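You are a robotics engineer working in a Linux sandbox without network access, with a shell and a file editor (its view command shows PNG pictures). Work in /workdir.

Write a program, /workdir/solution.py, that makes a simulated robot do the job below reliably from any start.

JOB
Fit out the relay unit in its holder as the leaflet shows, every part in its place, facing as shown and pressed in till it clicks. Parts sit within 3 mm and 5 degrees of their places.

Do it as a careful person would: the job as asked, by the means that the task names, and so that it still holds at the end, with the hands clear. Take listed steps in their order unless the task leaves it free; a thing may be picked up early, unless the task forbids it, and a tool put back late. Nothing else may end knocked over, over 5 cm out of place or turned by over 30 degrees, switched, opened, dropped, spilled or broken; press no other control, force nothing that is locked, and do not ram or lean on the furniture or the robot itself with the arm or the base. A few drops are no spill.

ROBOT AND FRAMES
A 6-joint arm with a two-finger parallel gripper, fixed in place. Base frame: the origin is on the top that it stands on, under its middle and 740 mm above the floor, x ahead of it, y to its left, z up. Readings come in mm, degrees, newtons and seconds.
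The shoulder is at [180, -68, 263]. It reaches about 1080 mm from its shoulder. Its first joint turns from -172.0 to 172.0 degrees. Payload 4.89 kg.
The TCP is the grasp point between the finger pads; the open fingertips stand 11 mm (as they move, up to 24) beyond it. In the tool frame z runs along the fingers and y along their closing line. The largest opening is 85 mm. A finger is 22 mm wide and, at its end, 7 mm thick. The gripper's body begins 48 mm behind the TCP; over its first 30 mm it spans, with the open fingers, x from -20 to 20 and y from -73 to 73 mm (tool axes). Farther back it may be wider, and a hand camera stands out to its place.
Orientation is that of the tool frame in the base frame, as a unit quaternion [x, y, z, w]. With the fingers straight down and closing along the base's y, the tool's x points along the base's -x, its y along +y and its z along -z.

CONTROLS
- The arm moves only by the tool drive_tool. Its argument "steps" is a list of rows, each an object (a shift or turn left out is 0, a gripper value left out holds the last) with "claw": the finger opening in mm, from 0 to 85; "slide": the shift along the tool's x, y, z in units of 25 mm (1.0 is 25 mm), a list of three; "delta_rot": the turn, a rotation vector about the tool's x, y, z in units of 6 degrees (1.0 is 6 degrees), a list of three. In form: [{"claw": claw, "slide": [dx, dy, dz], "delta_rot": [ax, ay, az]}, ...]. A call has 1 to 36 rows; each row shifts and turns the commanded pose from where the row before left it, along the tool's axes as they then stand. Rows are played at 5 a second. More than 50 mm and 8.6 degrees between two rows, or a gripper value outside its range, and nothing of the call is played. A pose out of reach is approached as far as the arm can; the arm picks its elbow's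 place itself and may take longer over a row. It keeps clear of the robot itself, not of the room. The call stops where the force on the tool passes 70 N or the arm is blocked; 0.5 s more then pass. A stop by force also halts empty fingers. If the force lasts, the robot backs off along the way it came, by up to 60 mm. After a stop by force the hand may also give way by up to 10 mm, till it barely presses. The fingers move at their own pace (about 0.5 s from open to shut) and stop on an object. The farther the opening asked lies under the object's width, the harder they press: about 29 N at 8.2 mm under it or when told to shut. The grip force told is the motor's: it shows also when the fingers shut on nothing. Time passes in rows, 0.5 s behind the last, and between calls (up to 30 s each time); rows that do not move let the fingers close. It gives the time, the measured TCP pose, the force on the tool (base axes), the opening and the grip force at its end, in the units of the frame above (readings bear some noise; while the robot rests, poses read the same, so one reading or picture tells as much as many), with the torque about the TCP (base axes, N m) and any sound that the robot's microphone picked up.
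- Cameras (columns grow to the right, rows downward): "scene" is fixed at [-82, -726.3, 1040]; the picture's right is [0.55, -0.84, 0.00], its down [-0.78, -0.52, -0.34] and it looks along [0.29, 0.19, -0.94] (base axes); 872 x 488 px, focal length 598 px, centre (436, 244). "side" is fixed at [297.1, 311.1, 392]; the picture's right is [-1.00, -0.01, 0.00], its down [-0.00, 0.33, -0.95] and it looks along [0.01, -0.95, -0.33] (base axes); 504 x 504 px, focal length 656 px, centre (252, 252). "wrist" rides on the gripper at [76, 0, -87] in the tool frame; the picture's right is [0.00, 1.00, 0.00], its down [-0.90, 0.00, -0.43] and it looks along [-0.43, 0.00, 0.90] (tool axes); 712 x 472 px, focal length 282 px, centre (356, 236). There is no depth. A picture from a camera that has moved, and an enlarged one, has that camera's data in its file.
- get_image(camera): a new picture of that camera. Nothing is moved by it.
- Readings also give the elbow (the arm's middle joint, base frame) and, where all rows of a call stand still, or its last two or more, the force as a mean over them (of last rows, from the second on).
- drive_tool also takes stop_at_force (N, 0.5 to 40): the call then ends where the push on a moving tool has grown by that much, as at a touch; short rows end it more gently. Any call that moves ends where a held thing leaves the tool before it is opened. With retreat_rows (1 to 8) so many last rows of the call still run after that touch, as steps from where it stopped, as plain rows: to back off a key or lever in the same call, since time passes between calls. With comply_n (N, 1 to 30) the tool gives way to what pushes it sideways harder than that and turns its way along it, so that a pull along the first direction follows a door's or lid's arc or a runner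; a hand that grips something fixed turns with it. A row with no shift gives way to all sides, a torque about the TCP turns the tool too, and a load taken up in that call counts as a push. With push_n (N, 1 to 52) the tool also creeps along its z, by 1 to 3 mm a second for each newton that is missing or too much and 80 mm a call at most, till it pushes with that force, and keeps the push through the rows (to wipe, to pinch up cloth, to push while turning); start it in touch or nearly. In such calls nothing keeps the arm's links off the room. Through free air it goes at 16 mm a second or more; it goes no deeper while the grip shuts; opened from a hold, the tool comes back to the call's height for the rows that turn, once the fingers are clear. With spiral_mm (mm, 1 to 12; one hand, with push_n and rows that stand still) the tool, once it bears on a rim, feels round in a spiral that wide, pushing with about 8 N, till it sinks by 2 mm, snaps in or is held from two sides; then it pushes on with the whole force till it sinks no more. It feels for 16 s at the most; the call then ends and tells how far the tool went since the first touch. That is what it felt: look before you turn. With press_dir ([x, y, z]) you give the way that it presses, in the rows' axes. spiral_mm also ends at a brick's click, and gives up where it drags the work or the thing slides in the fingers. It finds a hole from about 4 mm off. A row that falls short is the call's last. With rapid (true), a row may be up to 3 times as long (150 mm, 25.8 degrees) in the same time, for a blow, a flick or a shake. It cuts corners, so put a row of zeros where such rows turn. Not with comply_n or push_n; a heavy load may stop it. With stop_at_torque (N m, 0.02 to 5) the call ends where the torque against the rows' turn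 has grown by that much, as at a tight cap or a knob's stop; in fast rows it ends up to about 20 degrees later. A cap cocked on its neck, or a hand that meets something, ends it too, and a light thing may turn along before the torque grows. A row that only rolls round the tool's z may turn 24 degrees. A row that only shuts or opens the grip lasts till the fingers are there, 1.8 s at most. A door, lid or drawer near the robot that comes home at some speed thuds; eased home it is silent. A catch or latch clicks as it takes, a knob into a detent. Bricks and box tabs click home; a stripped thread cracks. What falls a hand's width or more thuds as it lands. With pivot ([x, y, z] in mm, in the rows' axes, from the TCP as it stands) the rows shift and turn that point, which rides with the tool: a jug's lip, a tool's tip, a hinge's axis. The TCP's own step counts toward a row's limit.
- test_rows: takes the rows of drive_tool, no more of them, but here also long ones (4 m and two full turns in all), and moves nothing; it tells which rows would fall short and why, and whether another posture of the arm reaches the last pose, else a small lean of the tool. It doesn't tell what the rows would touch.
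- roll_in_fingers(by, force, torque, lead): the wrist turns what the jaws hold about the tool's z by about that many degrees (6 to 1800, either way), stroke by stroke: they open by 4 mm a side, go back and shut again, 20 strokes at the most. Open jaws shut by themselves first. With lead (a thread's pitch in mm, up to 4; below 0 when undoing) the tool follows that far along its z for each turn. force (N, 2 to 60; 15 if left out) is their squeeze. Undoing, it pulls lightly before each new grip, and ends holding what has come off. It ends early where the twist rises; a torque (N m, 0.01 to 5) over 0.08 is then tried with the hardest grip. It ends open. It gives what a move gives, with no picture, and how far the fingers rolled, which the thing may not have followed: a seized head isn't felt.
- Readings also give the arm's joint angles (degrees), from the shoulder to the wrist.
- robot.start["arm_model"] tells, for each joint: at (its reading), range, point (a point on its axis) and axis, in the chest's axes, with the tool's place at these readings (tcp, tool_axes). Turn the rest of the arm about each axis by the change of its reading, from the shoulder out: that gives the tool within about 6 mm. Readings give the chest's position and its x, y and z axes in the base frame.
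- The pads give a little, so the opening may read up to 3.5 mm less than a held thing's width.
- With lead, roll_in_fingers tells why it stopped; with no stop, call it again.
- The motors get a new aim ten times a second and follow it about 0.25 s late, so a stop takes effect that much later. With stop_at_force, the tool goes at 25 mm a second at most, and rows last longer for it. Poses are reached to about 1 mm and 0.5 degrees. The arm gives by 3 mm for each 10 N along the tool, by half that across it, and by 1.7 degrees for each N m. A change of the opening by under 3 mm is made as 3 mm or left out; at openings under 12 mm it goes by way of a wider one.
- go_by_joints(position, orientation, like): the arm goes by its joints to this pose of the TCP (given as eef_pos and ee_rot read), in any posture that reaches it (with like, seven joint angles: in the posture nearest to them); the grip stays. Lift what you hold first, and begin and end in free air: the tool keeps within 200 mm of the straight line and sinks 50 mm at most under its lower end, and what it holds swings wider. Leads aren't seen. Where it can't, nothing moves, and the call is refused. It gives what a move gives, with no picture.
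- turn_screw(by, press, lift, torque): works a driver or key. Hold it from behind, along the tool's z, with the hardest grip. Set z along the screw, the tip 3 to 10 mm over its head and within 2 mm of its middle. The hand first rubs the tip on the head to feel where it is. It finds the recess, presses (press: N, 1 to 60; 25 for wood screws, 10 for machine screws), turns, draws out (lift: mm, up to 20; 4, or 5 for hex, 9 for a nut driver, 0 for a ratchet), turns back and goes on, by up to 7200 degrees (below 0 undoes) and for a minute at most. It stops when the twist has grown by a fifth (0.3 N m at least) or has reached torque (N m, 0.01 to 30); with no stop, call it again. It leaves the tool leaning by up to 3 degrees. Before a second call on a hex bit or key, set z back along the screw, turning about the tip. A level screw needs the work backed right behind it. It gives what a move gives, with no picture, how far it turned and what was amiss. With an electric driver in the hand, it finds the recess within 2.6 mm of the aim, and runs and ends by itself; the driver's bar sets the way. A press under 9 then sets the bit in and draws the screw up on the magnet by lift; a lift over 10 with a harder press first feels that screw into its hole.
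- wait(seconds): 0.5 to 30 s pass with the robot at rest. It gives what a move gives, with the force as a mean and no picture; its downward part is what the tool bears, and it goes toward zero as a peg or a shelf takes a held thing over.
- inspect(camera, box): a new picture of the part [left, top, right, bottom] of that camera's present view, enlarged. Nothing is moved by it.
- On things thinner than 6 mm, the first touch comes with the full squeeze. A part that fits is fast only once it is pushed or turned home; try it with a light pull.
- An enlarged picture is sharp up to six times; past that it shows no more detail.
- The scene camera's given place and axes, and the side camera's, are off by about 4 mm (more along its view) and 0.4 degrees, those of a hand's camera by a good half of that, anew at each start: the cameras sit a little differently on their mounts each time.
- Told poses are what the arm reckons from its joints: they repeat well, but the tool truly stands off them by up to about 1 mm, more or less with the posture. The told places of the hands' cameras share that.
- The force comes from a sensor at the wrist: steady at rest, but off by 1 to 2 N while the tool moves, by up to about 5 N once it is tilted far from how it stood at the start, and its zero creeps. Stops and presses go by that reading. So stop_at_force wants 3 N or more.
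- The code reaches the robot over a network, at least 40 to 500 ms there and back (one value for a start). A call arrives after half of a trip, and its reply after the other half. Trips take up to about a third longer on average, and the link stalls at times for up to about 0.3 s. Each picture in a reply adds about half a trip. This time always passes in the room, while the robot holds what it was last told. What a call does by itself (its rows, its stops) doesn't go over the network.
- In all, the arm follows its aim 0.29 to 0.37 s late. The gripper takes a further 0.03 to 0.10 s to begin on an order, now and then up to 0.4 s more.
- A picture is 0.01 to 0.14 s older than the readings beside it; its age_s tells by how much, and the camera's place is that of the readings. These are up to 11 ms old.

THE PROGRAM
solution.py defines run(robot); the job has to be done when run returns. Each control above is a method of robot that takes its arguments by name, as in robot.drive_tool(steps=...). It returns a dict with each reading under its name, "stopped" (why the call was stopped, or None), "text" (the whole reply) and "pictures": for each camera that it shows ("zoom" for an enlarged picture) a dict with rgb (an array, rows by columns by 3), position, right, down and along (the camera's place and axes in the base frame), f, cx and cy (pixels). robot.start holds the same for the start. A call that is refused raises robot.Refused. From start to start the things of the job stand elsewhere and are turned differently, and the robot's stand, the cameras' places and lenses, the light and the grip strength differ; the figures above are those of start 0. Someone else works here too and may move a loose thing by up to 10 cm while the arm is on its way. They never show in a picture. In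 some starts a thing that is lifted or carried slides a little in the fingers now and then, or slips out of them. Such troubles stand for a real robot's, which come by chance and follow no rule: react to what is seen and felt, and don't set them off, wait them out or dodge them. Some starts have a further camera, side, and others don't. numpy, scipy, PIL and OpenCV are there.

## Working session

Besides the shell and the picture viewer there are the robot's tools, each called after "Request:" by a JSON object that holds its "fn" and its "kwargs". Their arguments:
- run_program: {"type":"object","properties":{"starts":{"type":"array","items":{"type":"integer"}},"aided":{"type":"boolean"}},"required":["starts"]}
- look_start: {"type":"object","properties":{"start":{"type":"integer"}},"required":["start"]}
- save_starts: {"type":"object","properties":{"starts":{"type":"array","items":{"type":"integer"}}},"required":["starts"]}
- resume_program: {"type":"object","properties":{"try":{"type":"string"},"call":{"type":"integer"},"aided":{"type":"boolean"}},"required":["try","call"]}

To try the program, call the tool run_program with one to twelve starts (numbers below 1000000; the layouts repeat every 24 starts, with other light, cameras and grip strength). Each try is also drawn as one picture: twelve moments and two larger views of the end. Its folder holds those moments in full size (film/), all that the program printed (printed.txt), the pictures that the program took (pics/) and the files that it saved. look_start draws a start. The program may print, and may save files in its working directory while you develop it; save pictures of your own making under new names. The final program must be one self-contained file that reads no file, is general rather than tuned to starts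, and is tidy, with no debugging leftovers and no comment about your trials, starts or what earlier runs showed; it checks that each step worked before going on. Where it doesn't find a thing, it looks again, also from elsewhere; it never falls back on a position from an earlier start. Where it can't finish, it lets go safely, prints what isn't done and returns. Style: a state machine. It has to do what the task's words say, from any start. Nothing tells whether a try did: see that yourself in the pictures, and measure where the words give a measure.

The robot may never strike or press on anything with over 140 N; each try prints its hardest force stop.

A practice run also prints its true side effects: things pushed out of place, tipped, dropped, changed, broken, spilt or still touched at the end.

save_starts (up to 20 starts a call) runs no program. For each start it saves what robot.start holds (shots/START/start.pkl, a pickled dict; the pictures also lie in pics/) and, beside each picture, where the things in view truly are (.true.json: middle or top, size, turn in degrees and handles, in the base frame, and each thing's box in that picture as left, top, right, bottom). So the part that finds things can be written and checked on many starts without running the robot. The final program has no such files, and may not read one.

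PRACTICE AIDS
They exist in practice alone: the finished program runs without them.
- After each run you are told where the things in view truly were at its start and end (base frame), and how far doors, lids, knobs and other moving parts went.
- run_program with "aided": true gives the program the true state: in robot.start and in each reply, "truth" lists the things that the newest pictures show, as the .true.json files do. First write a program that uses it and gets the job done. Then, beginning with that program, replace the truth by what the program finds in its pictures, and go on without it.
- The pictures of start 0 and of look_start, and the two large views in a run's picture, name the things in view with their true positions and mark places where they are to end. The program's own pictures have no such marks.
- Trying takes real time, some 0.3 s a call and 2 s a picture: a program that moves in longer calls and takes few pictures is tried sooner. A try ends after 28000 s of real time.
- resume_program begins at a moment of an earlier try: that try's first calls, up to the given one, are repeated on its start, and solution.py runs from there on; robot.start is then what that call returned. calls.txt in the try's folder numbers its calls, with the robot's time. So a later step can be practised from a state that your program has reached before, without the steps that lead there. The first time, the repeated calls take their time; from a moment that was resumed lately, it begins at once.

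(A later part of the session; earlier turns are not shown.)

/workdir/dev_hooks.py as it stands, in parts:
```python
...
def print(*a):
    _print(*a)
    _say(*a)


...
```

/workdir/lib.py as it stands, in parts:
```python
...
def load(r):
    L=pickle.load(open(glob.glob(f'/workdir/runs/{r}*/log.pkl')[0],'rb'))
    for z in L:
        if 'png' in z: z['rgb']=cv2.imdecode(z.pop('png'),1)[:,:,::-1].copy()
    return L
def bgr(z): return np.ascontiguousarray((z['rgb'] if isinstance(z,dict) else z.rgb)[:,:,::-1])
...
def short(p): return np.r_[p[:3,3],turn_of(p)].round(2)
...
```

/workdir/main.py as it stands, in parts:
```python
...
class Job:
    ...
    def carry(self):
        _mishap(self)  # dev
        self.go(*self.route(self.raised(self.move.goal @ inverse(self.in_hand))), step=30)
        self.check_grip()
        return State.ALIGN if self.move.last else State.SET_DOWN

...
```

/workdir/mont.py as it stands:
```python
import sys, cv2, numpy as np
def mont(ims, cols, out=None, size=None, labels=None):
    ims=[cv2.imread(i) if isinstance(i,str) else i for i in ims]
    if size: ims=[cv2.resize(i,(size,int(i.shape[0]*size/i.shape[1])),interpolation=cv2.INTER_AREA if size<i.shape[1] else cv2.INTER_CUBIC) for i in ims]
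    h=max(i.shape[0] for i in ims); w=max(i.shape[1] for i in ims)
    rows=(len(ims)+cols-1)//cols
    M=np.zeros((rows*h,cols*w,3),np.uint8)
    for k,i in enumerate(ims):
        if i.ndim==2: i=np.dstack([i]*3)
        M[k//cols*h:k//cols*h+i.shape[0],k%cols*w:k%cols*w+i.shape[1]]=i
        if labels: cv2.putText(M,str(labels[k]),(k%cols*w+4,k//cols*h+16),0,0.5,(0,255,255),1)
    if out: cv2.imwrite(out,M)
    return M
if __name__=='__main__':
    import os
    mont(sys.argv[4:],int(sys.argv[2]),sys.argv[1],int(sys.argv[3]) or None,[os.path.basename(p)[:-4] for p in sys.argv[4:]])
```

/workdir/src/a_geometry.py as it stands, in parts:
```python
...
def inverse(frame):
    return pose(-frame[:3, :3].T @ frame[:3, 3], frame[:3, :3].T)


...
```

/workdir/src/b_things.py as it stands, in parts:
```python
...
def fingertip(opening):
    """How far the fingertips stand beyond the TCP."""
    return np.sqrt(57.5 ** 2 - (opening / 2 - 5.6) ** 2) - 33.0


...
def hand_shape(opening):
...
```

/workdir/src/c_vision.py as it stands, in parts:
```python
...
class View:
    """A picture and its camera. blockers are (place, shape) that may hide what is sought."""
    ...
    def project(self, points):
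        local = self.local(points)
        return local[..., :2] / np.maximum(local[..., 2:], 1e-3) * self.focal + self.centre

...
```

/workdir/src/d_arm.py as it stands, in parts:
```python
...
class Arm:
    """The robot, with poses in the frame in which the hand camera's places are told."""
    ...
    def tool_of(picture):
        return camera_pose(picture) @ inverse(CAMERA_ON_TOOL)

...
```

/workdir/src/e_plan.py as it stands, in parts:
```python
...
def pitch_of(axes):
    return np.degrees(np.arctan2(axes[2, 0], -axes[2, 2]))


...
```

```bash
cd /workdir; cat src/c_vision.py
```

```text
# --------------------------------------------------------------------------------------
# Pictures, and fitting a shape to their edges
# --------------------------------------------------------------------------------------

EDGE_NOISE = 0.3

# Each paint: its tints from palest to fullest as (log R/G, log B/G), the scatter about them,
# and its least and greatest brightness as a log ratio to the picture's bright parts.
PAINTS = {
    "orange": ((0.22, -0.14), (0.52, -0.45), (0.68, -1.40), 0.10, -1.3, 1.0),
    "red": ((0.35, -0.02), (1.70, -0.20), 0.14, -1.7, 1.0),
    "yellow": ((0.12, -0.45), (0.21, -2.20), 0.12, -1.6, 1.0),
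    "green": ((-0.22, -0.16), (-1.10, -0.75), 0.10, -1.6, 1.0),
    "blue": ((-0.10, 0.21), (-0.40, 0.52), (-0.90, 0.66), 0.10, -1.7, 1.0),
    "cream": ((0.02, -0.07), (0.05, -0.13), 0.035, -0.7, 1.0),
    "tinted": ((-0.07, 0.02), (-0.20, 0.06), 0.035, -0.9, 0.4),
    "grey": ((0.00, 0.01), (-0.04, 0.06), 0.05, -1.6, -0.1),
    "steel": ((0.00, 0.00), (-0.16, 0.06), 0.07, -2.0, 1.0),
    "white": ((0.00, 0.00), (0.02, -0.06), 0.09, -0.5, 1.0),
    "black": ((0.00, 0.00), (-0.05, 0.05), 0.15, -4.0, -0.9),
}


def camera_pose(picture):
    axes = np.c_[picture["right"], picture["down"], picture["along"]]
    return pose(picture["position"], Rotation.from_matrix(axes).as_matrix())


def sample(image, pixels):
    x, y = (np.atleast_2d(pixels[..., k] - 0.5).astype(np.float32) for k in (0, 1))
    values = cv2.remap(image, x, y, cv2.INTER_LINEAR, borderMode=cv2.BORDER_REPLICATE)
    return values.reshape(pixels.shape[:-1] + image.shape[2:])


def tint(colours):
    logs = np.log(colours.astype(np.float32) + 8)
    return logs[..., ::2] - logs[..., 1:2]


def palest_tint(rgb):
    """A guess at a camera's colour cast: the tint of the palest parts of its picture."""
    colours = rgb[::3, ::3].reshape(-1, 3)
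    ranks = np.argsort(colours.min(axis=1))
    return np.median(tint(colours[ranks[int(0.85 * len(ranks)):int(0.98 * len(ranks))]]), axis=0)


class View:
    """A picture and its camera. blockers are (place, shape) that may hide what is sought."""

    def __init__(self, picture, mount=None, cast=None, blockers=()):
        self.rgb = picture["rgb"]
        self.cast = palest_tint(self.rgb) if cast is None else cast
        self.bright = np.log(np.percentile(self.rgb[::3, ::3].max(axis=2), 90) + 8.0)
        self.tone = cv2.GaussianBlur(np.sqrt(self.rgb.astype(np.float32) + 4), (0, 0), 0.8)
        grain = np.median(np.linalg.norm(self.tone[::3, 2::3] - self.tone[::3, :-2:3], axis=2))
        self.faint = max(0.2, 3 * grain)
        self.told = camera_pose(picture)
        self.frame = self.told if mount is None else self.told @ mount
        self.focal, self.centre = picture["f"], np.array([picture["cx"], picture["cy"]], float)
        self.size = np.array(self.rgb.shape[1::-1], float)
        self.blockers = list(blockers)

    @property
    def eye(self):
        return self.frame[:3, 3]

    def local(self, points):
        return (points - self.eye) @ self.frame[:3, :3]

    def project(self, points):
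        local = self.local(points)
        return local[..., :2] / np.maximum(local[..., 2:], 1e-3) * self.focal + self.centre

    def shows(self, points, margin=0.8):
        """Which points lie in the picture and behind no blocker."""
        pixels = self.project(points)
        result = np.all((pixels > 4) & (pixels < self.size - 4), axis=1)
        for place, shape in self.blockers:
            back = inverse(place)
            eye, near = carry(back, self.eye), carry(back, points)
            for solid in shape.solids:
                if solid.depth(eye) < -margin:
                    result &= ~solid.hides(eye, near, margin)
        return result

    def clear(self):
        """A mask of the picture, 255 where no blocker stands."""
        mask = np.full(self.rgb.shape[:2], 255, np.uint8)
        for place, shape in self.blockers:
            for solid in shape.solids:
                corners = carry(place, solid.corners)
                if self.local(corners)[:, 2].min() > 5:
                    cv2.fillConvexPoly(mask, cv2.convexHull(self.project(corners).astype(np.int32)), 0)
        return mask

    def likeness(self, colours, paint):
        """How much each colour looks like the paint, from 0 to 1. Any colour may show through a tinted part."""
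        *shades, scatter, darkest, brightest = PAINTS[paint]
        tints, light, off = tint(colours) - self.cast, np.log(colours.max(axis=-1) + 8.0) - self.bright, np.inf
        for pale, full in zip(shades, shades[1:]):
            span = np.subtract(full, pale)
            nearest = pale + np.clip((tints - pale) @ span / (span @ span), 0, 1)[..., None] * span
            allowed = scatter * (1 + np.linalg.norm(nearest - shades[0], axis=-1))
            off = np.minimum(off, np.linalg.norm(tints - nearest, axis=-1) / allowed)
        beyond = np.maximum(np.maximum(darkest - light, light - brightest), 0) / 0.15
        return np.maximum(np.exp(-0.5 * (off ** 2 + beyond ** 2)), 0.65 * (paint == "tinted")).astype(np.float32)

    def edge_samples(self, shape, place):
        """Places, picture normals and weights of the shape's edge samples in this picture."""
        index, points, outline = shape.seen_edges(carry(inverse(place), self.eye))
        points, runs = carry(place, points), shape.runs[index] @ place[:3, :3].T
        runs = unit(self.project(points + 0.1 * runs) - self.project(points))
        weights = np.where(outline | (shape.owners[index] < 0), 1.0, 0.3) * np.where(shape.faint[index], 0.2, 1.0)
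        keep = self.shows(points)
        return points[keep], np.c_[-runs[:, 1], runs[:, 0]][keep], weights[keep]

    def edge_misses(self, shape, place, reach):
        """For each edge sample: its place, the way that moves it across its edge in the picture,
        how far it lies off the picture's nearest edge (mm), that edge's strength, and a weight."""
        points, normals, weights = self.edge_samples(shape, place)
        if not len(points):
            return points, points, weights, weights, weights
        local, pixels = self.local(points), self.project(points)
        scale = self.focal / local[:, 2]
        span = max(2.0, reach * np.median(scale))
        steps = np.arange(-span - 1.5, span + 1.6, 0.5)
        line = pixels[:, None] + normals[:, None] * steps[None, :, None]
        runs = np.c_[normals[:, 1], -normals[:, 0]][:, None]
        profile = sum(sample(self.tone, line + runs * shift) for shift in (-2, 0, 2)) / 3
        slope, steps = np.linalg.norm(profile[:, 4:] - profile[:, :-4], axis=2), steps[3:-3]
        before, here, after = slope[:, :-2], slope[:, 1:-1], slope[:, 2:]
        peak = (here >= before) & (here > after) & (here > self.faint)
        merit = peak * np.minimum(here, 1.5) * np.exp(-0.5 * (steps / (0.6 * span)) ** 2)
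        best = np.arange(len(points)), merit.argmax(axis=1)
        before, here, after = before[best], here[best], after[best]
        offset = steps[best[1]] + 0.25 * (before - after) / np.minimum(before - 2 * here + after, -1e-6)
        strength = np.where(merit[best] > 0, np.minimum(here, 1.0), 0.0)
        pulls = np.c_[normals, -np.sum(normals * local[:, :2], axis=1) / local[:, 2]] @ self.frame[:3, :3].T
        return points, pulls, np.where(strength > 0, -offset / scale, 0.0), strength, weights

    def support(self, shape, place):
        """The share of the shape's edges that the picture bears out, and how many there are."""
        points, _, misses, strength, weights = self.edge_misses(shape, place, 0.6)
        if not len(points):
            return 0.0, 0.0
        allowed = np.maximum(0.3, 1.0 * self.local(points)[:, 2] / self.focal)
        borne = np.minimum(strength / (2 * self.faint), 1.0) * np.exp(-0.5 * (misses / allowed) ** 4)
        return np.average(borne, weights=weights), weights.sum()

    def paint_match(self, shape, place):
        """How well the picture's colours are those of the shape's faces, and how many show."""
        index = shape.seen_spots(carry(inverse(place), self.eye))
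        index = index[self.shows(carry(place, shape.spots[index]))]
        if not len(index):
            return 0.0, 0.0
        colours, paints = sample(self.rgb, self.project(carry(place, shape.spots[index]))), shape.paints[index]
        groups = [self.likeness(colours[paints == paint], paint) for paint in np.unique(paints)]
        return np.average([g.mean() for g in groups], weights=[len(g) ** 0.5 for g in groups]), len(index)


def motion_rows(points, pulls, about):
    """How each miss grows with a shift (mm) and a turn (degrees) in the frame 'about'."""
    levers = np.radians(np.cross(points - about[:3, 3], pulls))
    return np.c_[pulls @ about[:3, :3], levers @ about[:3, :3]]


def robust_step(rows, misses, weights, state, spread, reach):
    """The step that best cancels the misses, while the state keeps within its spread of zero."""
    step = np.zeros(len(state))
    for _ in range(5):
        trust = weights / (1 + ((misses + rows @ step) / (0.3 * reach)) ** 2) / EDGE_NOISE ** 2
        normal = rows.T @ (rows * trust[:, None]) + np.diag(spread ** -2.0)
        step = -np.linalg.solve(normal, rows.T @ (trust * misses) + state / spread ** 2)
    return step


def moved(place, state, about):
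    return about @ pose(state[:3], turn(state[3:6])) @ inverse(about) @ place


def fit(views, shape, place, spread, reaches, about=None):
    """The place near the given one where the shape's edges best meet those of the pictures.
    spread says how far it may be off, along and about the axes of 'about' (or its own)."""
    about = place if about is None else about
    state, spread = np.zeros(6), np.array(spread, float)
    for reach in reaches:
        found = [view.edge_misses(shape, moved(place, state, about), reach) for view in views]
        points, pulls, misses, strength, weights = (np.concatenate(column) for column in zip(*found))
        rows = motion_rows(points, pulls, shifted(about, about[:3, :3] @ state[:3]))
        state += robust_step(rows, misses, strength * weights, state, spread, reach)
    return moved(place, state, about)


def support(views, shape, place):
    shares, counts = np.array([view.support(shape, place) for view in views]).T
    return float(shares @ counts / max(counts.sum(), 20.0))


def paint_match(views, shape, place):
    shares, counts = np.array([view.paint_match(shape, place) for view in views]).T
    return float(shares @ counts / max(counts.sum(), 1.0))


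def merit(views, shape, place):
    """From 0 to 1: how surely the pictures show the shape at this place."""
    return support(views, shape, place) * (0.25 + 0.75 * paint_match(views, shape, place))


class Sweep:
    """Searches a level area for shapes, on a grid of places and turns. The pictures are laid
    onto the level of each edge and face that a shape shows from above."""

    DIRECTIONS = 8

    def __init__(self, views, centre, half_size, cell, reach):
        self.views, self.centre, self.cell = views, centre, cell
        self.inner = np.ceil(np.array(half_size) / cell).astype(int)
        self.border = int(reach / cell) + 2
        self.size = 2 * (self.inner + self.border) + 1
        self.maps, self.soft = {}, {}
        for view, fineness in product(views, (1, 2)):
            blur = 0.4 * cell / fineness * view.focal / np.linalg.norm(view.eye - centre[:3, 3])
            self.soft[view, fineness] = cv2.GaussianBlur(np.dstack([view.rgb, view.clear()]), (0, 0), max(blur, 0.5))

    def laid(self, view, level, fineness):
        """The picture and the mask of what it shows, on the grid at this level."""
        step = self.cell / fineness
        corner = -(self.inner + self.border) * self.cell
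        size = tuple(int(n) for n in self.size * fineness)
        origin = view.local(carry(self.centre, (*corner, 0)) * (1, 1, 0) + UP * level * self.cell)
        axes = view.frame[:3, :3].T @ self.centre[:3, :2] * step
        lens = np.array([[view.focal, 0, view.centre[0] - 0.5], [0, view.focal, view.centre[1] - 0.5], [0, 0, 1]])
        laid = cv2.warpPerspective(self.soft[view, fineness], lens @ np.c_[axes, origin], size, flags=cv2.INTER_LINEAR | cv2.WARP_INVERSE_MAP)
        return laid[..., :3], cv2.erode(laid[..., 3], np.ones((3, 3))) > 250

    def blend(self, layers):
        total = sum(layer * shown for layer, shown in layers)
        count = sum(shown.astype(np.float32) for _, shown in layers)
        return np.where(count > 0, total / np.maximum(count, 1), 0.2).astype(np.float32)

    def edge_maps(self, level):
        if level not in self.maps:
            layers = []
            for view in self.views:
                colours, shown = self.laid(view, level, 2)
                tone = np.sqrt(colours.astype(np.float32) + 4)
                dx, dy = cv2.Sobel(tone, -1, 1, 0, scale=0.25), cv2.Sobel(tone, -1, 0, 1, scale=0.25)
                xx, xy, yy = ((a * b).sum(axis=2) for a, b in ((dx, dx), (dx, dy), (dy, dy)))
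                slope = np.sqrt(xx + yy)
                strength, doubled = slope ** 2 / (slope ** 2 + 0.5), np.arctan2(2 * xy, xx - yy)
                responses = [strength * np.maximum(np.cos(doubled - 2 * np.pi * k / self.DIRECTIONS), 0) ** 2
                             for k in range(self.DIRECTIONS)]
                layers.append((np.array([cv2.dilate(r, np.ones((3, 3)))[::2, ::2] for r in responses]), shown[::2, ::2]))
            self.maps[level] = self.blend(layers)
        return self.maps[level]

    def paint_map(self, level, paint):
        if (level, paint) not in self.maps:
            layers = [self.laid(view, level, 1) for view in self.views]
            self.maps[level, paint] = self.blend([(view.likeness(colours, paint), shown)
                                                  for view, (colours, shown) in zip(self.views, layers)])
        return self.maps[level, paint]

    def mean_over(self, points, maps):
        """For each place on the grid, the mean of the maps at the points set off from it."""
        width, height = 2 * self.inner + 1
        total = np.zeros((height, width), np.float32)
        for (x, y), layer in zip(np.rint(points[:, :2] / self.cell).astype(int) + self.border, maps):
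            total += layer[y:y + height, x:x + width]
        return total / len(points)

    def best(self, shape, rest, count, turns=(0, 360), apart_by=None):
        """The likeliest (score, place) of the shape, lying as in 'rest' but for a shift and a yaw."""
        above = carry(inverse(rest), carry(rest, shape.middle) + 3000 * UP)
        index, points, _ = shape.seen_edges(above)
        points, runs = carry(rest, points), shape.runs[index] @ rest[:3, :3].T
        level = np.flatnonzero((np.abs(runs[:, 2]) < 0.65) & ~shape.faint[index])
        level = level[::1 + len(level) // 90]
        points, runs = points[level], runs[level]
        index = shape.seen_spots(above)
        index = index[::1 + len(index) // 90]
        spots = carry(rest, shape.spots[index])
        edges = [self.edge_maps(round(z / self.cell)) for z in points[:, 2]]
        paints = [self.paint_map(round(z / self.cell), paint) for z, paint in zip(spots[:, 2], shape.paints[index])]
        scores, yaws = 0.0, 0.0
        for yaw in np.arange(*turns, min(10.0, np.degrees(1.5 * self.cell / shape.radius))):
            spin = turn((0, 0, yaw))
            normals = np.rint((heading(spin @ runs.T) + 90) * self.DIRECTIONS / 180).astype(int) % self.DIRECTIONS
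            score = self.mean_over(points @ spin.T, [maps[k] for maps, k in zip(edges, normals)])
            score *= 0.25 + 0.75 * self.mean_over(spots @ spin.T, paints)
            scores, yaws = np.maximum(score, scores), np.where(score > scores, yaw, yaws)
        found = []
        for _ in range(count):
            row, column = np.unravel_index(scores.argmax(), scores.shape)
            x, y = (np.array([column, row]) - self.inner) * self.cell
            place = self.centre @ flat_pose(x, y, -self.centre[2, 3], yaws[row, column]) @ rest
            found.append((float(scores[row, column]), place))
            cv2.circle(scores, (int(column), int(row)), int((apart_by or 0.5 * shape.radius) / self.cell), 0, -1)
        return found


def best_fit(views, shape, guesses):
    """The merit and place of the best of the fits that begin at these guesses of a resting shape."""
    places = [fit(views, shape, guess, (1.5, 1.5, 0.4, 0.3, 0.3, 3), (1.0, 0.7, 0.5), pose(carry(guess, shape.middle)))
              for guess in guesses]
    return best_first((merit(views, shape, place), place) for place in places)[0]


def polish(views, shape, place):
    """Fits anew from a little aside while that does better, as fins and holes also match one pitch off."""
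    score, steps = merit(views, shape, place), np.kron([[-4], [-2], [2], [4]], np.eye(3)[:2])
    while True:
        better, nearby = best_fit(views, shape, [place @ pose(step) for step in steps])
        if better < score + 0.03:
            return score, place
        score, place = better, nearby


def pinpoint(views, shape, guess, within, turned_by=10, spins=(0,)):
    """The merit and place of a shape that rests near the guess, or is spun from it by one of spins."""
    middle = carry(guess, shape.middle) * (1, 1, 0)
    sweep = Sweep(views, pose(middle), (within, within), max(0.8, shape.radius / 50), 1.1 * shape.radius)
    roughs = [rough for spin in spins
              for _, rough in sweep.best(shape, shifted(guess, -middle), 3, (spin - turned_by, spin + turned_by), 2.0)]
    return best_fit(views, shape, [guess] + roughs)


def locate(views, kind, near):
    """The merit and place of a part within 20 mm of a point, however it lies or leans. The
    first picture, from above, gives likely turns; the others tell how far off it is."""
    shape, steps = kind.shape, np.arange(70) + 0.5
    sweep = Sweep(views[:1], pose(near * (1, 1, 0)), (20, 20), max(1.0, shape.radius / 25), 1.1 * shape.radius)
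    tilts = [turn((np.degrees(np.arccos(1 - 2 * step / len(steps))), 0, 0)) @ turn((0, 0, 137.5 * step)) for step in steps]
    guesses = [guess for axes in [rest[:3, :3] for rest in [kind.upright, *kind.rests]] + tilts
               for guess in sweep.best(shape, pose(near[2] * UP - axes @ shape.middle, axes), 1)]
    found = []
    for _, guess in best_first(guesses)[:24]:
        middle = carry(guess, shape.middle)
        sight = (views[0].eye - middle) / (views[0].eye - middle)[2]
        guess = max((shifted(guess, (height - middle[2]) * sight) for height in np.arange(2, 42 + shape.radius, 2)),
                    key=lambda place: merit(views[1:], shape, place) + 0.3 * paint_match(views[1:], shape, place))
        for reaches in ((3.0, 2.0, 1.5), (1.5, 1.0, 0.7, 0.5)):
            guess = fit(views, shape, guess, (2, 2, 2, 6, 6, 6), reaches, pose(carry(guess, shape.middle)))
        found.append((merit(views, shape, guess) + 0.02 * guess[2, 2], guess))
    return polish(views, shape, best_first(found)[0][1])


def nought_side(view, place):
    """On which side of a fuse's top the nought of its rating stands: 1 for its right, -1 for
    its left, and 0 where the picture doesn't tell."""
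    x, y = np.meshgrid(np.arange(-45, 46) / 10, np.arange(-26, 27) / 10)
    top = carry(place, np.dstack([x, y, np.full(x.shape, 19.0)]))
    if unit(view.eye - top[26, 45]) @ place[:3, 2] < 0.35 or view.shows(top.reshape(-1, 3)).mean() < 0.8:
        return 0
    colours = sample(view.rgb, view.project(top)).astype(np.float32) + 4
    ink = colours.min(axis=2) / colours.max(axis=2)
    ring = (np.hypot(x / 1.6, y / 2.4) < 1) & (np.hypot(x / 0.65, y / 1.6) > 1)
    match = cv2.matchTemplate(ink, cv2.GaussianBlur(ring.astype(np.float32), (0, 0), 2)[6:-6, 28:-28], cv2.TM_CCOEFF_NORMED)
    left, right = match[:, :20].max(), match[:, -20:].max()
    return int(np.sign(right - left)) if max(left, right) > 0.55 and abs(right - left) > 0.15 else 0


def clutter(view, points):
    """How unevenly the picture looks along a grid of points; a bare table gives next to nothing."""
    if not view.shows(points.reshape(-1, 3)).all():
        return np.inf
    tone = sample(view.tone, view.project(points))
    return max(np.percentile(np.linalg.norm(np.diff(tone, axis=axis), axis=2), 99.5) for axis in (0, 1))


def find_in_hand(view, shape, tool, gripped):
    """The support and place of a held shape that was at 'gripped' on the tool. Between the
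    pads it may have sagged and tilted, and, less likely, have slid sideways."""
    closing = tool[:3, 1]
    level = unit(np.cross(closing, UP))
    pads = pose(carry(tool, (0, 0, 18)), np.c_[level, closing, np.cross(level, closing)])
    options = []
    for grid, enough in ((([0], range(0, 8), (0, -5, 5)), 0.55), ((range(-4, 5, 2), range(-2, 16, 2), range(-36, 37, 6)), 0)):
        for aside, sag, tilt in product(*grid):
            guess = moved(tool @ gripped, np.array([aside, 0, -sag, 0, tilt, 0]), pads)
            place = fit([view], shape, guess, (0.08, 0.7, 1.0, 0.7, 1.5, 1.5), (1.0, 0.6), pads)
            share = support([view], shape, place)
            options.append((share - 0.04 * abs(aside) - 0.004 * abs(sag) - 0.004 * abs(tilt), share, place))
        _, share, place = max(options, key=lambda option: option[0])
        if share > enough:
            break
    return share, place


def board_in(view, near):
    """Where the board seems to be in a picture whose camera may be off in any direction."""
    sweep = Sweep([view], near, (24, 24), 1.5, 110)
    roughs = [sweep.best(BOARD, pose(height * UP), 1, (-4, 4))[0][1] for height in range(-18, 19, 3)]
    places = [fit([view], BOARD, rough, (3, 3, 4, 0.3, 0.3, 2), (2.0, 1.5, 1.0, 0.7)) for rough in roughs]
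    return max(places, key=lambda place: support([view], BOARD, place))


def calibrate(views, board):
    """Fits the board's place and the hand camera's true seat together; returns both. Each
    picture also gets a small shift of its own, for the arm's error in that posture."""
    sightings = [board_in(view, board) for view in views]
    board = flat_pose(*sightings[0][:2, 3], 0, np.median([wrapped(heading(s[:3, 0]) - heading(board[:3, 0]))
                                                          for s in sightings]) + heading(board[:3, 0]))
    shifts = [carry(board, BOARD.middle) - carry(sighting, BOARD.middle) for sighting in sightings]
    state = np.r_[np.zeros(12), np.ravel(shifts)]
    spread = np.r_[10, 10, 0.7, 0.1, 0.1, 3, 3, 3, 3, 0.2, 0.2, 0.2, np.full(3 * len(views), 0.15)]
    for reach in (1.5, 1.0, 0.7, 0.5):
        place, mount, found = moved(board, state, board), pose(state[6:9], turn(state[9:12])), []
        for k, view in enumerate(views):
            view.frame = shifted(view.told @ mount, state[12 + 3 * k:15 + 3 * k])
            points, pulls, misses, strength, weights = view.edge_misses(BOARD, place, reach)
            own = np.kron(np.eye(len(views))[k], -pulls)
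            rows = np.c_[motion_rows(points, pulls, place), -motion_rows(points, pulls, view.frame), own]
            found.append((rows, misses, strength * weights))
        state += robust_step(*(np.concatenate(column) for column in zip(*found)), state, spread, reach)
    return moved(board, state, board), pose(state[6:9], turn(state[9:12]))


def colour_cast(view, trays):
    """The tint that the camera gives to the trays' plain grey."""
    spots = np.concatenate([carry(tray, TRAY_AFAR.spots[TRAY_AFAR.facing[:, 2] > 0.5]) for tray in trays])
    return np.median(tint(sample(view.rgb, view.project(spots[view.shows(spots)]))), axis=0)
```

```bash
cd /workdir; cat dev_hooks.py brief.sh lib.py show.py; ls runs | tail -20
```

```text
# ---- development hooks ----
import pickle as _pickle, time as _time
np.set_printoptions(precision=2, suppress=True, linewidth=200)
_LOG = []
_TRACE = open('trace.txt', 'w')
_print = print


def _say(*a):
    _print(*a, file=_TRACE, flush=True)


def print(*a):
    _print(*a)
    _say(*a)


def _short(place):
    return np.r_[place[:3, 3], turn_of(place)].round(2)


class _Spy:
    def __init__(self, robot):
        self._robot, self.start, self.Refused, self.n = robot, robot.start, robot.Refused, 0

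    def __getattr__(self, name):
        def call(**kw):
            t = _time.time()
            self.n += 1
            reply = getattr(self._robot, name)(**kw)
            rest = {k: (np.round(v, 2).tolist() if k != 'steps' and not isinstance(v, str) else v) for k, v in kw.items() if k != 'steps'}
            extra = [l[:90] for l in reply['text'].split('\n') if l.split(':')[0] not in ('joints allow a turn about the tool\'s z of', 't', 'eef_pos', 'ee_rot', 'force', 'wrist_torque', 'opening', 'gripper_force', 'joint angles', 'elbow', 'chest position', 'chest axes', 'mean force')]
            if name in ('inspect', 'get_image'):
                p = list(reply['pictures'].values())[0]
                _LOG.append({k: v for k, v in p.items() if k != 'rgb'} | {'png': cv2.imencode('.jpg', p['rgb'][:, :, ::-1], [cv2.IMWRITE_JPEG_QUALITY, 97, cv2.IMWRITE_JPEG_SAMPLING_FACTOR, cv2.IMWRITE_JPEG_SAMPLING_FACTOR_444])[1], 'call': self.n, 'camera': kw['camera'], 'truth': reply.get('truth')})
                _say(f'    [{self.n}] pic {len(_LOG) - 1} {kw["camera"]} f{p["f"]:.0f} ({_time.time() - t:.1f}s)')
            else:
                _say(f'    [{self.n}] {name} {len(kw.get("steps", ()))} {rest or ""} t{reply.get("t")} p{reply.get("eef_pos")} F{reply.get("force")} op{reply.get("opening")}/{reply.get("gripper_force")} {" | ".join(extra)[:300]} ({_time.time() - t:.1f}s)')
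            self.truth = reply.get('truth', getattr(self, 'truth', None))
            return reply
        return call


def _dump(b):
    return dict(board=b.board, trays=b.trays, leaflet=b.leaflet, stands=b.stands, bare=b.bare_spot, fitted=[s.name for s in b.fitted], parts=[(p.kind.name, p.place) for p in b.parts])


def _tag(**kw):
    _LOG[-1].update(kw)


_DROPS, _RESUME, _FIRST, _UPTO, _SEED, _WHERE = [], None, None, 13, 0, None


class _Enough(Exception):
    pass


def _mishap(job):
    """Practice only: lets the part fall on purpose, to try the recovery."""
    if job.step.name in _DROPS:
        _DROPS.remove(job.step.name)
        rng = np.random.default_rng([_SEED, len(job.fitted), int(abs(job.robot.start['eef_pos'][0]) * 10)])
        start, end = job.arm.place @ job.in_hand, job.move.goal
        spot, height, lean = start[:3, 3] + rng.uniform(0, 1) * (end - start)[:3, 3] + rng.normal(0, 15, 3), rng.uniform(60, 80), rng.uniform(-25, 45)
        if _WHERE:
            spot, height, lean = _WHERE(job, rng)
        tool = job.arm.place @ pose(axes=turn((0, lean, 0)))
        tool = shifted(tool, spot * (1, 1, 0) - (tool @ job.in_hand)[:3, 3] - 50 * UP)
        tool = job.raised(tool, height)
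        _say('MISHAP', _short(tool @ job.in_hand), lean)
        if not job.passable(*job.route(tool)):
            return
        job.arm.move(*job.route(tool))
        job.arm.grip(job.move.width + 10)
        job.arm.move(job.raised(job.arm.place, 90))
        job.arm.grip(0)
        job.check_grip()


_run, _step_done = run, Job.step_done


def _done(job):
    state = _step_done(job)
    if len(job.fitted) >= _UPTO and state is not State.LEAVE:
        raise _Enough()
    return state


Job.step_done = _done


def run(robot):
    try:
        spy = _Spy(robot)
        if _FIRST:
            STEPS.sort(key=lambda step: step.name not in _FIRST)
        if _RESUME:
            spy.start = _pickle.load(open(f'/workdir/shots/{_RESUME[0] % 24}/start.pkl', 'rb')) | {k: v for k, v in robot.start.items() if k != 'pictures'}
            spy.start['pictures'] = spy.get_image(camera='wrist')['pictures']
            job = Job(spy)
            job.fitted += STEPS[:_RESUME[1]]
            job.arm.move(job.raised(job.arm.place, 100))
            job.run()
        else:
            _run(spy)
    except _Enough:
        pass
    finally:
        _pickle.dump(_LOG, open('log.pkl', 'wb'))
#!/bin/bash
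# brief.sh run [from-pattern]: the trace without robot calls
grep -v '^    \[[0-9]*\] \(drive\|test\)\|^>> \(APPROACH\|GRASP\|ALIGN\|PRESS\|RELEASE\|CARRY\)\|^board\|^found\|^stand\|^push 15\|^plan' runs/$1/trace.txt | sed 's/  */ /g; s/array(//g; s/ \[[0-9]*\] pic \([0-9]*\) wrist.*/#\1/' | awk '/^#/{printf "%s ",$0;next}{print}' | cut -c1-${2:-170}
import glob, pickle, json, time
from mont import mont
for _f in sorted(glob.glob('/workdir/src/[a-e]_*.py')): exec(compile(open(_f).read(),_f,'exec'))
np.set_printoptions(precision=2,suppress=True,linewidth=200)
def load(r):
    L=pickle.load(open(glob.glob(f'/workdir/runs/{r}*/log.pkl')[0],'rb'))
    for z in L:
        if 'png' in z: z['rgb']=cv2.imdecode(z.pop('png'),1)[:,:,::-1].copy()
    return L
def bgr(z): return np.ascontiguousarray((z['rgb'] if isinstance(z,dict) else z.rgb)[:,:,::-1])
def draw(view,shape,place,im=None,color=(0,0,255)):
    im=bgr(view) if im is None else im
    P,n,w=view.edge_samples(shape,place)
    for (u,v),o in zip(view.project(P),w): cv2.circle(im,(int((u-.5)*16),int((v-.5)*16)),14,color if o==1 else (255,0,255),-1,cv2.LINE_AA,4)
    return im
def short(p): return np.r_[p[:3,3],turn_of(p)].round(2)
def hand_view(z,mount=None,cast=None,opening=12): return View(z,mount,cast,[(Arm.tool_of(z),hand_shape(round(z.get('opening',opening))))])
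def view_of(z,blockers=()): return View(z,z.get('mount'),z.get("cast"),[(Arm.tool_of(z),hand_shape(round(z.get('opening',12)))),*blockers])
def true_places(z,name): return [t for t in (z.get('truth') or []) if t['name']==name]
# show.py run idx... : pictures with the in-hand / place estimate drawn
import sys
from lib import *
L=load(sys.argv[1]); ims=[]; lab=[]
K={s.name:s.kind for s in STEPS}
sel=sys.argv[2:]
idx=[int(a) for a in sel] if sel[0].isdigit() else [i for i,z in enumerate(L) if z.get('step') in sel]
for i in idx[:12]:
    z=L[i]; v=view_of(z); im=bgr(v)
    if z.get('step'):
        k=K[z['step']]
        if z.get('in_hand') is not None: draw(v,k.shape,Arm.tool_of(z)@z['in_hand'],im)
        elif z.get('place') is not None: draw(v,k.shape,z['place'],im)
    ims.append(im); lab.append(f"{i} {z.get('step')} {z.get('tag','')}")
mont(ims,3 if len(ims)>4 else 2,'v/a.png',560,lab)
030_start190
031_start101
031_start126
031_start139
031_start147
031_start158
031_start164
031_start175
031_start180
031_start183
031_start186
031_start192
031_start40
032_start139
032_start158
032_start164
032_start180
032_start186
032_start40
033_start158
```

View /workdir/runs/033_start158/contact_side.png

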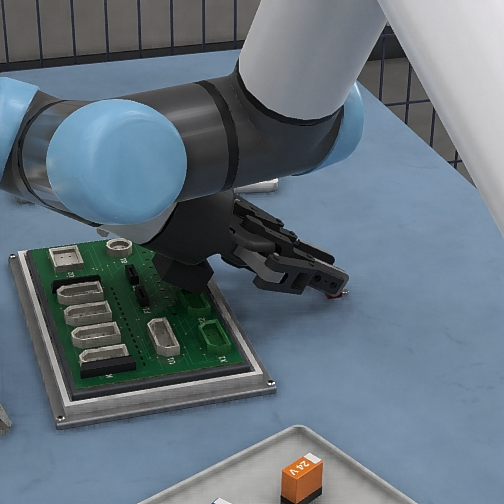

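```bash
cd /workdir; ls runs/033_start158 runs/033_start158/pics | head -40; tail -40 solution.py; cat runs/033_start158/printed.txt
```

```text
runs/033_start158:
calls.txt
contact_scene.png
contact_side.png
film
film.png
pics
printed.txt
solution.py
trace.txt

runs/033_start158/pics:
168_scene.json
168_scene.png
169_zoom.json
169_zoom.png
170_side.json
170_side.png
171_zoom.json
171_zoom.png

def run(robot):
    try:
        spy = _Spy(robot)
        if _FIRST:
            STEPS.sort(key=lambda step: step.name not in _FIRST)
        if _RESUME:
            spy.start = _pickle.load(open(f'/workdir/shots/{_RESUME[0] % 24}/start.pkl', 'rb')) | {k: v for k, v in robot.start.items() if k != 'pictures'}
            spy.start['pictures'] = spy.get_image(camera='wrist')['pictures']
            job = Job(spy)
            job.fitted += STEPS[:_RESUME[1]]
            job.arm.move(job.raised(job.arm.place, 100))
            job.run()
        else:
            _run(spy)
    except _Enough:
        pass
    finally:
        _pickle.dump(_LOG, open('log.pkl', 'wb'))


def run(robot):
    from PIL import Image
    def show(r): _print(r['eef_pos'], r['force'], r['wrist_torque'], r.get('mean force'))
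    r = robot.wait(seconds=1); show(r)
    R = Rotation.from_quat(r['ee_rot']).as_matrix()
    f0, t0 = np.array(r['force']), np.array(r['wrist_torque'])
    for k in range(3):
        robot.drive_tool(steps=[{'slide': (-R[2] * 2 / 25).tolist()}, STILL, STILL])
        r = robot.wait(seconds=1); show(r)
        f, t = np.array(r['force']) - f0, np.array(r['wrist_torque']) - t0
        _print('lever', np.cross(f, t) / (f @ f) * 1000)
    for cam in ('scene', 'side'):
        try:
            p = robot.get_image(camera=cam)['pictures'][cam]
            u, v = View(p).project(np.array(r['eef_pos']) + (50, 0, 20))
            h = 50 if cam == 'scene' else 120
            Image.fromarray(robot.inspect(camera=cam, box=[int(max(0, u - h)), int(max(0, v - h)), int(min(u + h, p['rgb'].shape[1])), int(min(v + h, p['rgb'].shape[0]))])['pictures']['zoom']['rgb']).save(f'contact_{cam}.png')
        except Exception as e:
            _print(cam, e)
[121.6, -598.5, 30.3] [1.1, 3.5, 1.9] [-0.1, -0.21, 0.43] [1.3, 3.25, 2.07]
[121.7, -598.8, 29.0] [0.7, 2.9, 4.3] [-0.05, -0.4, 0.35] [0.58, 2.97, 4.59]
lever [80.25 14.01 16.88]
[121.9, -599.4, 28.0] [0.1, 3.7, 7.1] [0.01, -0.65, 0.45] [0.04, 3.89, 6.85]
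lever [81.62 21.08 14.89]
[122.0, -599.4, 27.4] [-0.3, 3.6, 8.7] [-0.01, -0.82, 0.44] [-0.11, 3.73, 8.7]
lever [86.06 12.98 17.53]
```

```bash
cd /workdir; cat runs/033_start158/pics/171_zoom.json; echo; tail -5 runs/033_start158/calls.txt | cut -c1-300; grep -n "drive_tool" runs/032_start158/trace.txt | tail -30 | cut -c1-220; python3 - <<'E'
import pickle
L=pickle.load(open('runs/032_start158/log.pkl','rb'))
for i,z in enumerate(L[-12:]): print(len(L)-12+i,z['call'],z.get('step'),z.get('tag'),z.get('opening'))
E
```

```text
{"position": [433.9, 202.8, 506.6], "right": [-0.959, 0.2835, 0.0], "down": [0.1385, 0.4683, -0.8726], "along": [-0.2474, -0.8368, -0.4884], "f": 1213.9, "cx": 222.6, "cy": 266.7, "age_s": 0.049}
138 344.2 s wait
139 344.4 s get_image
140 344.8 s inspect
141 345.4 s get_image
142 345.8 s inspect
455:    [257] drive_tool 12  t669.1 p[107.3, -610.9, 107.5] F[-1.0, 0.0, -0.8] op24.0/0.1  (2.1s)
458:    [260] drive_tool 17  t674.0 p[107.9, -588.8, 106.4] F[0.6, 0.7, -0.4] op24.0/0.0  (2.7s)
464:    [263] drive_tool 34  t701.5 p[116.8, -599.7, 83.0] F[0.5, 2.0, 1.7] op24.0/0.0  (4.2s)
473:    [266] drive_tool 30  t713.6 p[120.7, -600.3, 81.9] F[1.4, 2.5, 1.6] op24.0/0.1  (4.9s)
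477:    [268] drive_tool 4  t715.9 p[122.3, -600.7, 47.3] F[1.1, 2.3, 1.6] op24.0/0.0  (1.5s)
478:    [269] drive_tool 5 {'stop_at_force': 8} t717.8 p[122.8, -600.7, 29.9] F[0.7, 3.2, 3.1] op24.0/0.1 stopped in row 5: the force on the tool changed by as much as was asked; the commanded pos (1.7s)
483:    [271] drive_tool 3  t719.7 p[122.8, -600.5, 81.9] F[1.4, 2.2, 1.1] op24.0/0.1  (1.2s)
487:    [273] drive_tool 14  t723.7 p[127.2, -531.4, 276.0] F[-1.0, -0.9, 0.6] op24.0/0.1  (2.4s)
491:    [276] drive_tool 10  t729.7 p[163.4, -599.2, 86.5] F[-0.6, 0.8, 0.9] op24.0/0.1  (1.9s)
494:    [279] drive_tool 12  t733.6 p[107.5, -611.7, 106.5] F[-0.9, -0.4, 0.0] op24.0/0.0  (2.2s)
497:    [282] drive_tool 17  t738.5 p[107.8, -588.7, 106.9] F[0.7, -0.2, -0.4] op24.0/0.1  (3.9s)
503:    [285] drive_tool 34  t767.6 p[117.0, -599.9, 83.2] F[0.5, 1.8, 1.4] op24.0/0.1  (5.8s)
512:    [288] drive_tool 26  t780.2 p[104.4, -601.2, 84.7] F[-0.4, -0.2, 0.1] op24.0/0.0  (4.0s)
516:    [290] drive_tool 4  t782.5 p[105.4, -601.0, 52.3] F[-0.2, 0.5, 1.3] op24.0/0.1  (1.5s)
517:    [291] drive_tool 5 {'stop_at_force': 8} t784.6 p[105.3, -601.1, 26.9] F[-0.4, 0.5, 0.7] op24.0/0.1  (1.4s)
520:    [293] drive_tool 3  t786.7 p[105.3, -601.2, 27.2] F[-0.6, 0.2, 1.2] op18.8/38.9  (1.7s)
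522:    [294] drive_tool 6  t788.7 p[105.2, -599.5, 87.0] F[-0.8, 0.2, 0.1] op18.8/38.9  (2.5s)
526:    [296] drive_tool 7  t791.7 p[104.5, -599.9, 35.2] F[-0.5, 0.7, 0.1] op18.8/38.8  (2.9s)
527:    [297] drive_tool 9 {'stop_at_force': 3} t794.3 p[104.3, -600.0, 27.6] F[-0.9, -0.2, 0.9] op18.8/38.8 stopped in row 9: the force on the tool changed by as much as was asked; the commanded pos (2.7s)
529:    [298] drive_tool 3  t796.0 p[104.3, -600.0, 27.6] F[-0.4, -0.1, 0.9] op28.1/0.1  (1.4s)
530:    [299] drive_tool 3  t797.4 p[104.3, -600.3, 89.6] F[-0.7, 0.8, -0.2] op28.1/0.1  (1.0s)
536:    [301] drive_tool 9  t804.4 p[121.9, -599.4, 81.4] F[1.4, 2.2, 1.5] op24.0/0.1  (2.0s)
540:    [303] drive_tool 4  t806.8 p[120.9, -600.3, 47.0] F[0.9, 2.9, 1.6] op24.0/0.0  (0.9s)
541:    [304] drive_tool 5 {'stop_at_force': 8} t808.8 p[121.3, -601.4, 29.4] F[0.6, 3.0, 3.1] op24.0/0.1 stopped in row 5: the force on the tool changed by as much as was asked; the commanded pos (1.1s)
546:    [306] drive_tool 3  t810.6 p[121.7, -601.0, 81.9] F[0.9, 2.0, 0.8] op24.0/0.1  (0.8s)
550:    [308] drive_tool 14  t814.5 p[128.1, -530.3, 275.6] F[-0.8, 0.0, 0.3] op24.0/0.1  (1.6s)
554:    [311] drive_tool 10  t820.6 p[162.7, -599.9, 86.3] F[-0.1, 1.2, 1.1] op24.0/0.0  (1.4s)
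557:    [314] drive_tool 12  t824.6 p[107.4, -611.8, 106.3] F[-1.1, -0.6, -0.4] op24.0/0.2  (1.9s)
560:    [317] drive_tool 17  t829.5 p[107.6, -588.4, 107.5] F[0.0, 0.6, -0.8] op24.0/0.0  (2.2s)
565:    [319] drive_tool 3  t849.9 p[107.4, -588.4, 175.9] F[0.4, 0.3, -0.7] op24.0/0.0  (11.8s)
81 280 F2 close 24.0
82 283 F2 close 24.0
83 286 F2 None 24.0
84 289 F2 None 24.0
85 292 F2 None 24.0
86 295 F2 None 18.8
87 302 F2 None 24.0
88 305 F2 None 24.0
89 309 F2 search 24.0
90 312 F2 close 24.0
91 315 F2 close 24.0
92 318 F2 close 24.0
```

View /workdir/runs/033_start158/contact_scene.png

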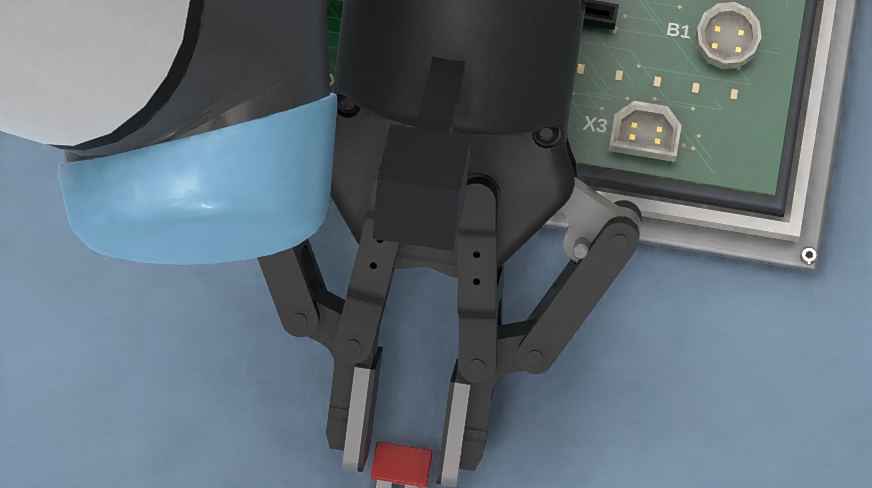

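```bash
cd /workdir; cat > t49.py <<'E'
from lib import *
from PIL import Image
L=load('032_start158')
z=L[84]; print(z['call'])
T=Arm.tool_of(z); print(short(T), pitch_of(T), T[:3,:3])
T[:3,3]=[122.0,-599.4,27.4]
p=json.load(open('runs/033_start158/pics/171_zoom.json')); p['rgb']=np.array(Image.open('runs/033_start158/contact_side.png').convert('RGB'))
v=View(p); S=3
im=cv2.resize(cv2.LUT(bgr(p),(255*(np.arange(256)/255)**0.55).astype(np.uint8)),None,fx=S,fy=S,interpolation=cv2.INTER_CUBIC)
raw=im.copy()
for s in hand_shape(24).solids:
    c=v.project(carry(T,s.corners))*S
    for i,j,_,_ in s.edges: cv2.line(im,tuple(c[i].astype(int)),tuple(c[j].astype(int)),(0,255,255),1,cv2.LINE_AA)
cv2.imwrite('v/a.png',np.hstack([raw[420:1050,330:1130],im[420:1050,330:1130]]))
E
python3 t49.py
```

```text
289
[ 103.49 -600.44   84.33   -4.36 -178.8    -4.25] 1.1682634297797403 [[-1.    0.05 -0.02]
 [ 0.05  1.    0.05]
 [ 0.02  0.05 -1.  ]]
```

View /workdir/v/a.png

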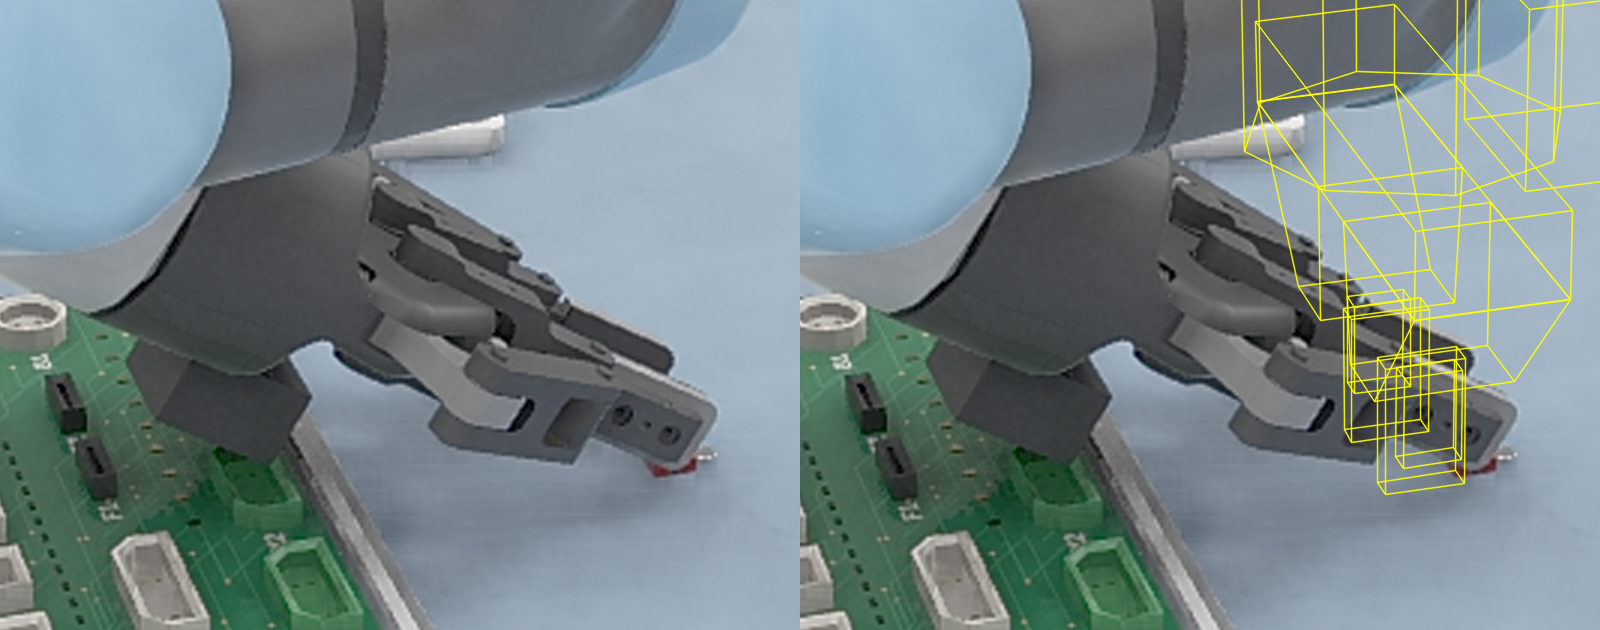

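```bash
cd /workdir; sed -i 's/z=L\[84\]/z=L[88]/' t49.py; cat >> t49.py <<'E'
# box corners clicked in the crop
def px(u,v): return np.array([u+330,v+420])/S
def ray(q):
    d=v.frame[:3,:3]@np.r_[(q-v.centre)/v.focal,1]; return carry(inverse(T),v.eye), T[:3,:3].T@d
print('tip px',v.project(carry(T,(0,0,fingertip(24))))*S-(330,420))
for name,q in dict(a=(130,345),b=(128,375),c=(158,418),d=(270,462),e=(293,440),f=(310,400),g=(290,355),h=(185,380)).items():
    o,d=ray(px(*q))
    print(name,[ (o+d*(y-o[1])/d[1]).round() for y in (-20,0,20)])
E
python3 t49.py
```

```text
305
[ 120.44 -600.55   29.3    -0.53 -120.62   -0.54] 59.3760924041817 [[-0.51  0.01 -0.86]
 [ 0.    1.    0.01]
 [ 0.86  0.   -0.51]]
tip px [673.84 406.63]
a [array([ -48.,  -20., -118.]), array([ -41.,    0., -127.]), array([ -34.,   20., -136.])]
b [array([ -56.,  -20., -114.]), array([ -49.,    0., -123.]), array([ -41.,   20., -133.])]
c [array([ -65.,  -20., -100.]), array([ -57.,    0., -109.]), array([ -49.,   20., -119.])]
d [array([-65., -20., -64.]), array([-57.,   0., -74.]), array([-50.,  20., -85.])]
e [array([-57., -20., -61.]), array([-49.,   0., -72.]), array([-42.,  20., -83.])]
f [array([-44., -20., -63.]), array([-37.,  -0., -74.]), array([-30.,  20., -84.])]
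g [array([-34., -20., -75.]), array([-27.,  -0., -85.]), array([-20.,  20., -96.])]
h [array([-52., -20., -98.]), array([ -44.,    0., -108.]), array([ -37.,   20., -118.])]
```

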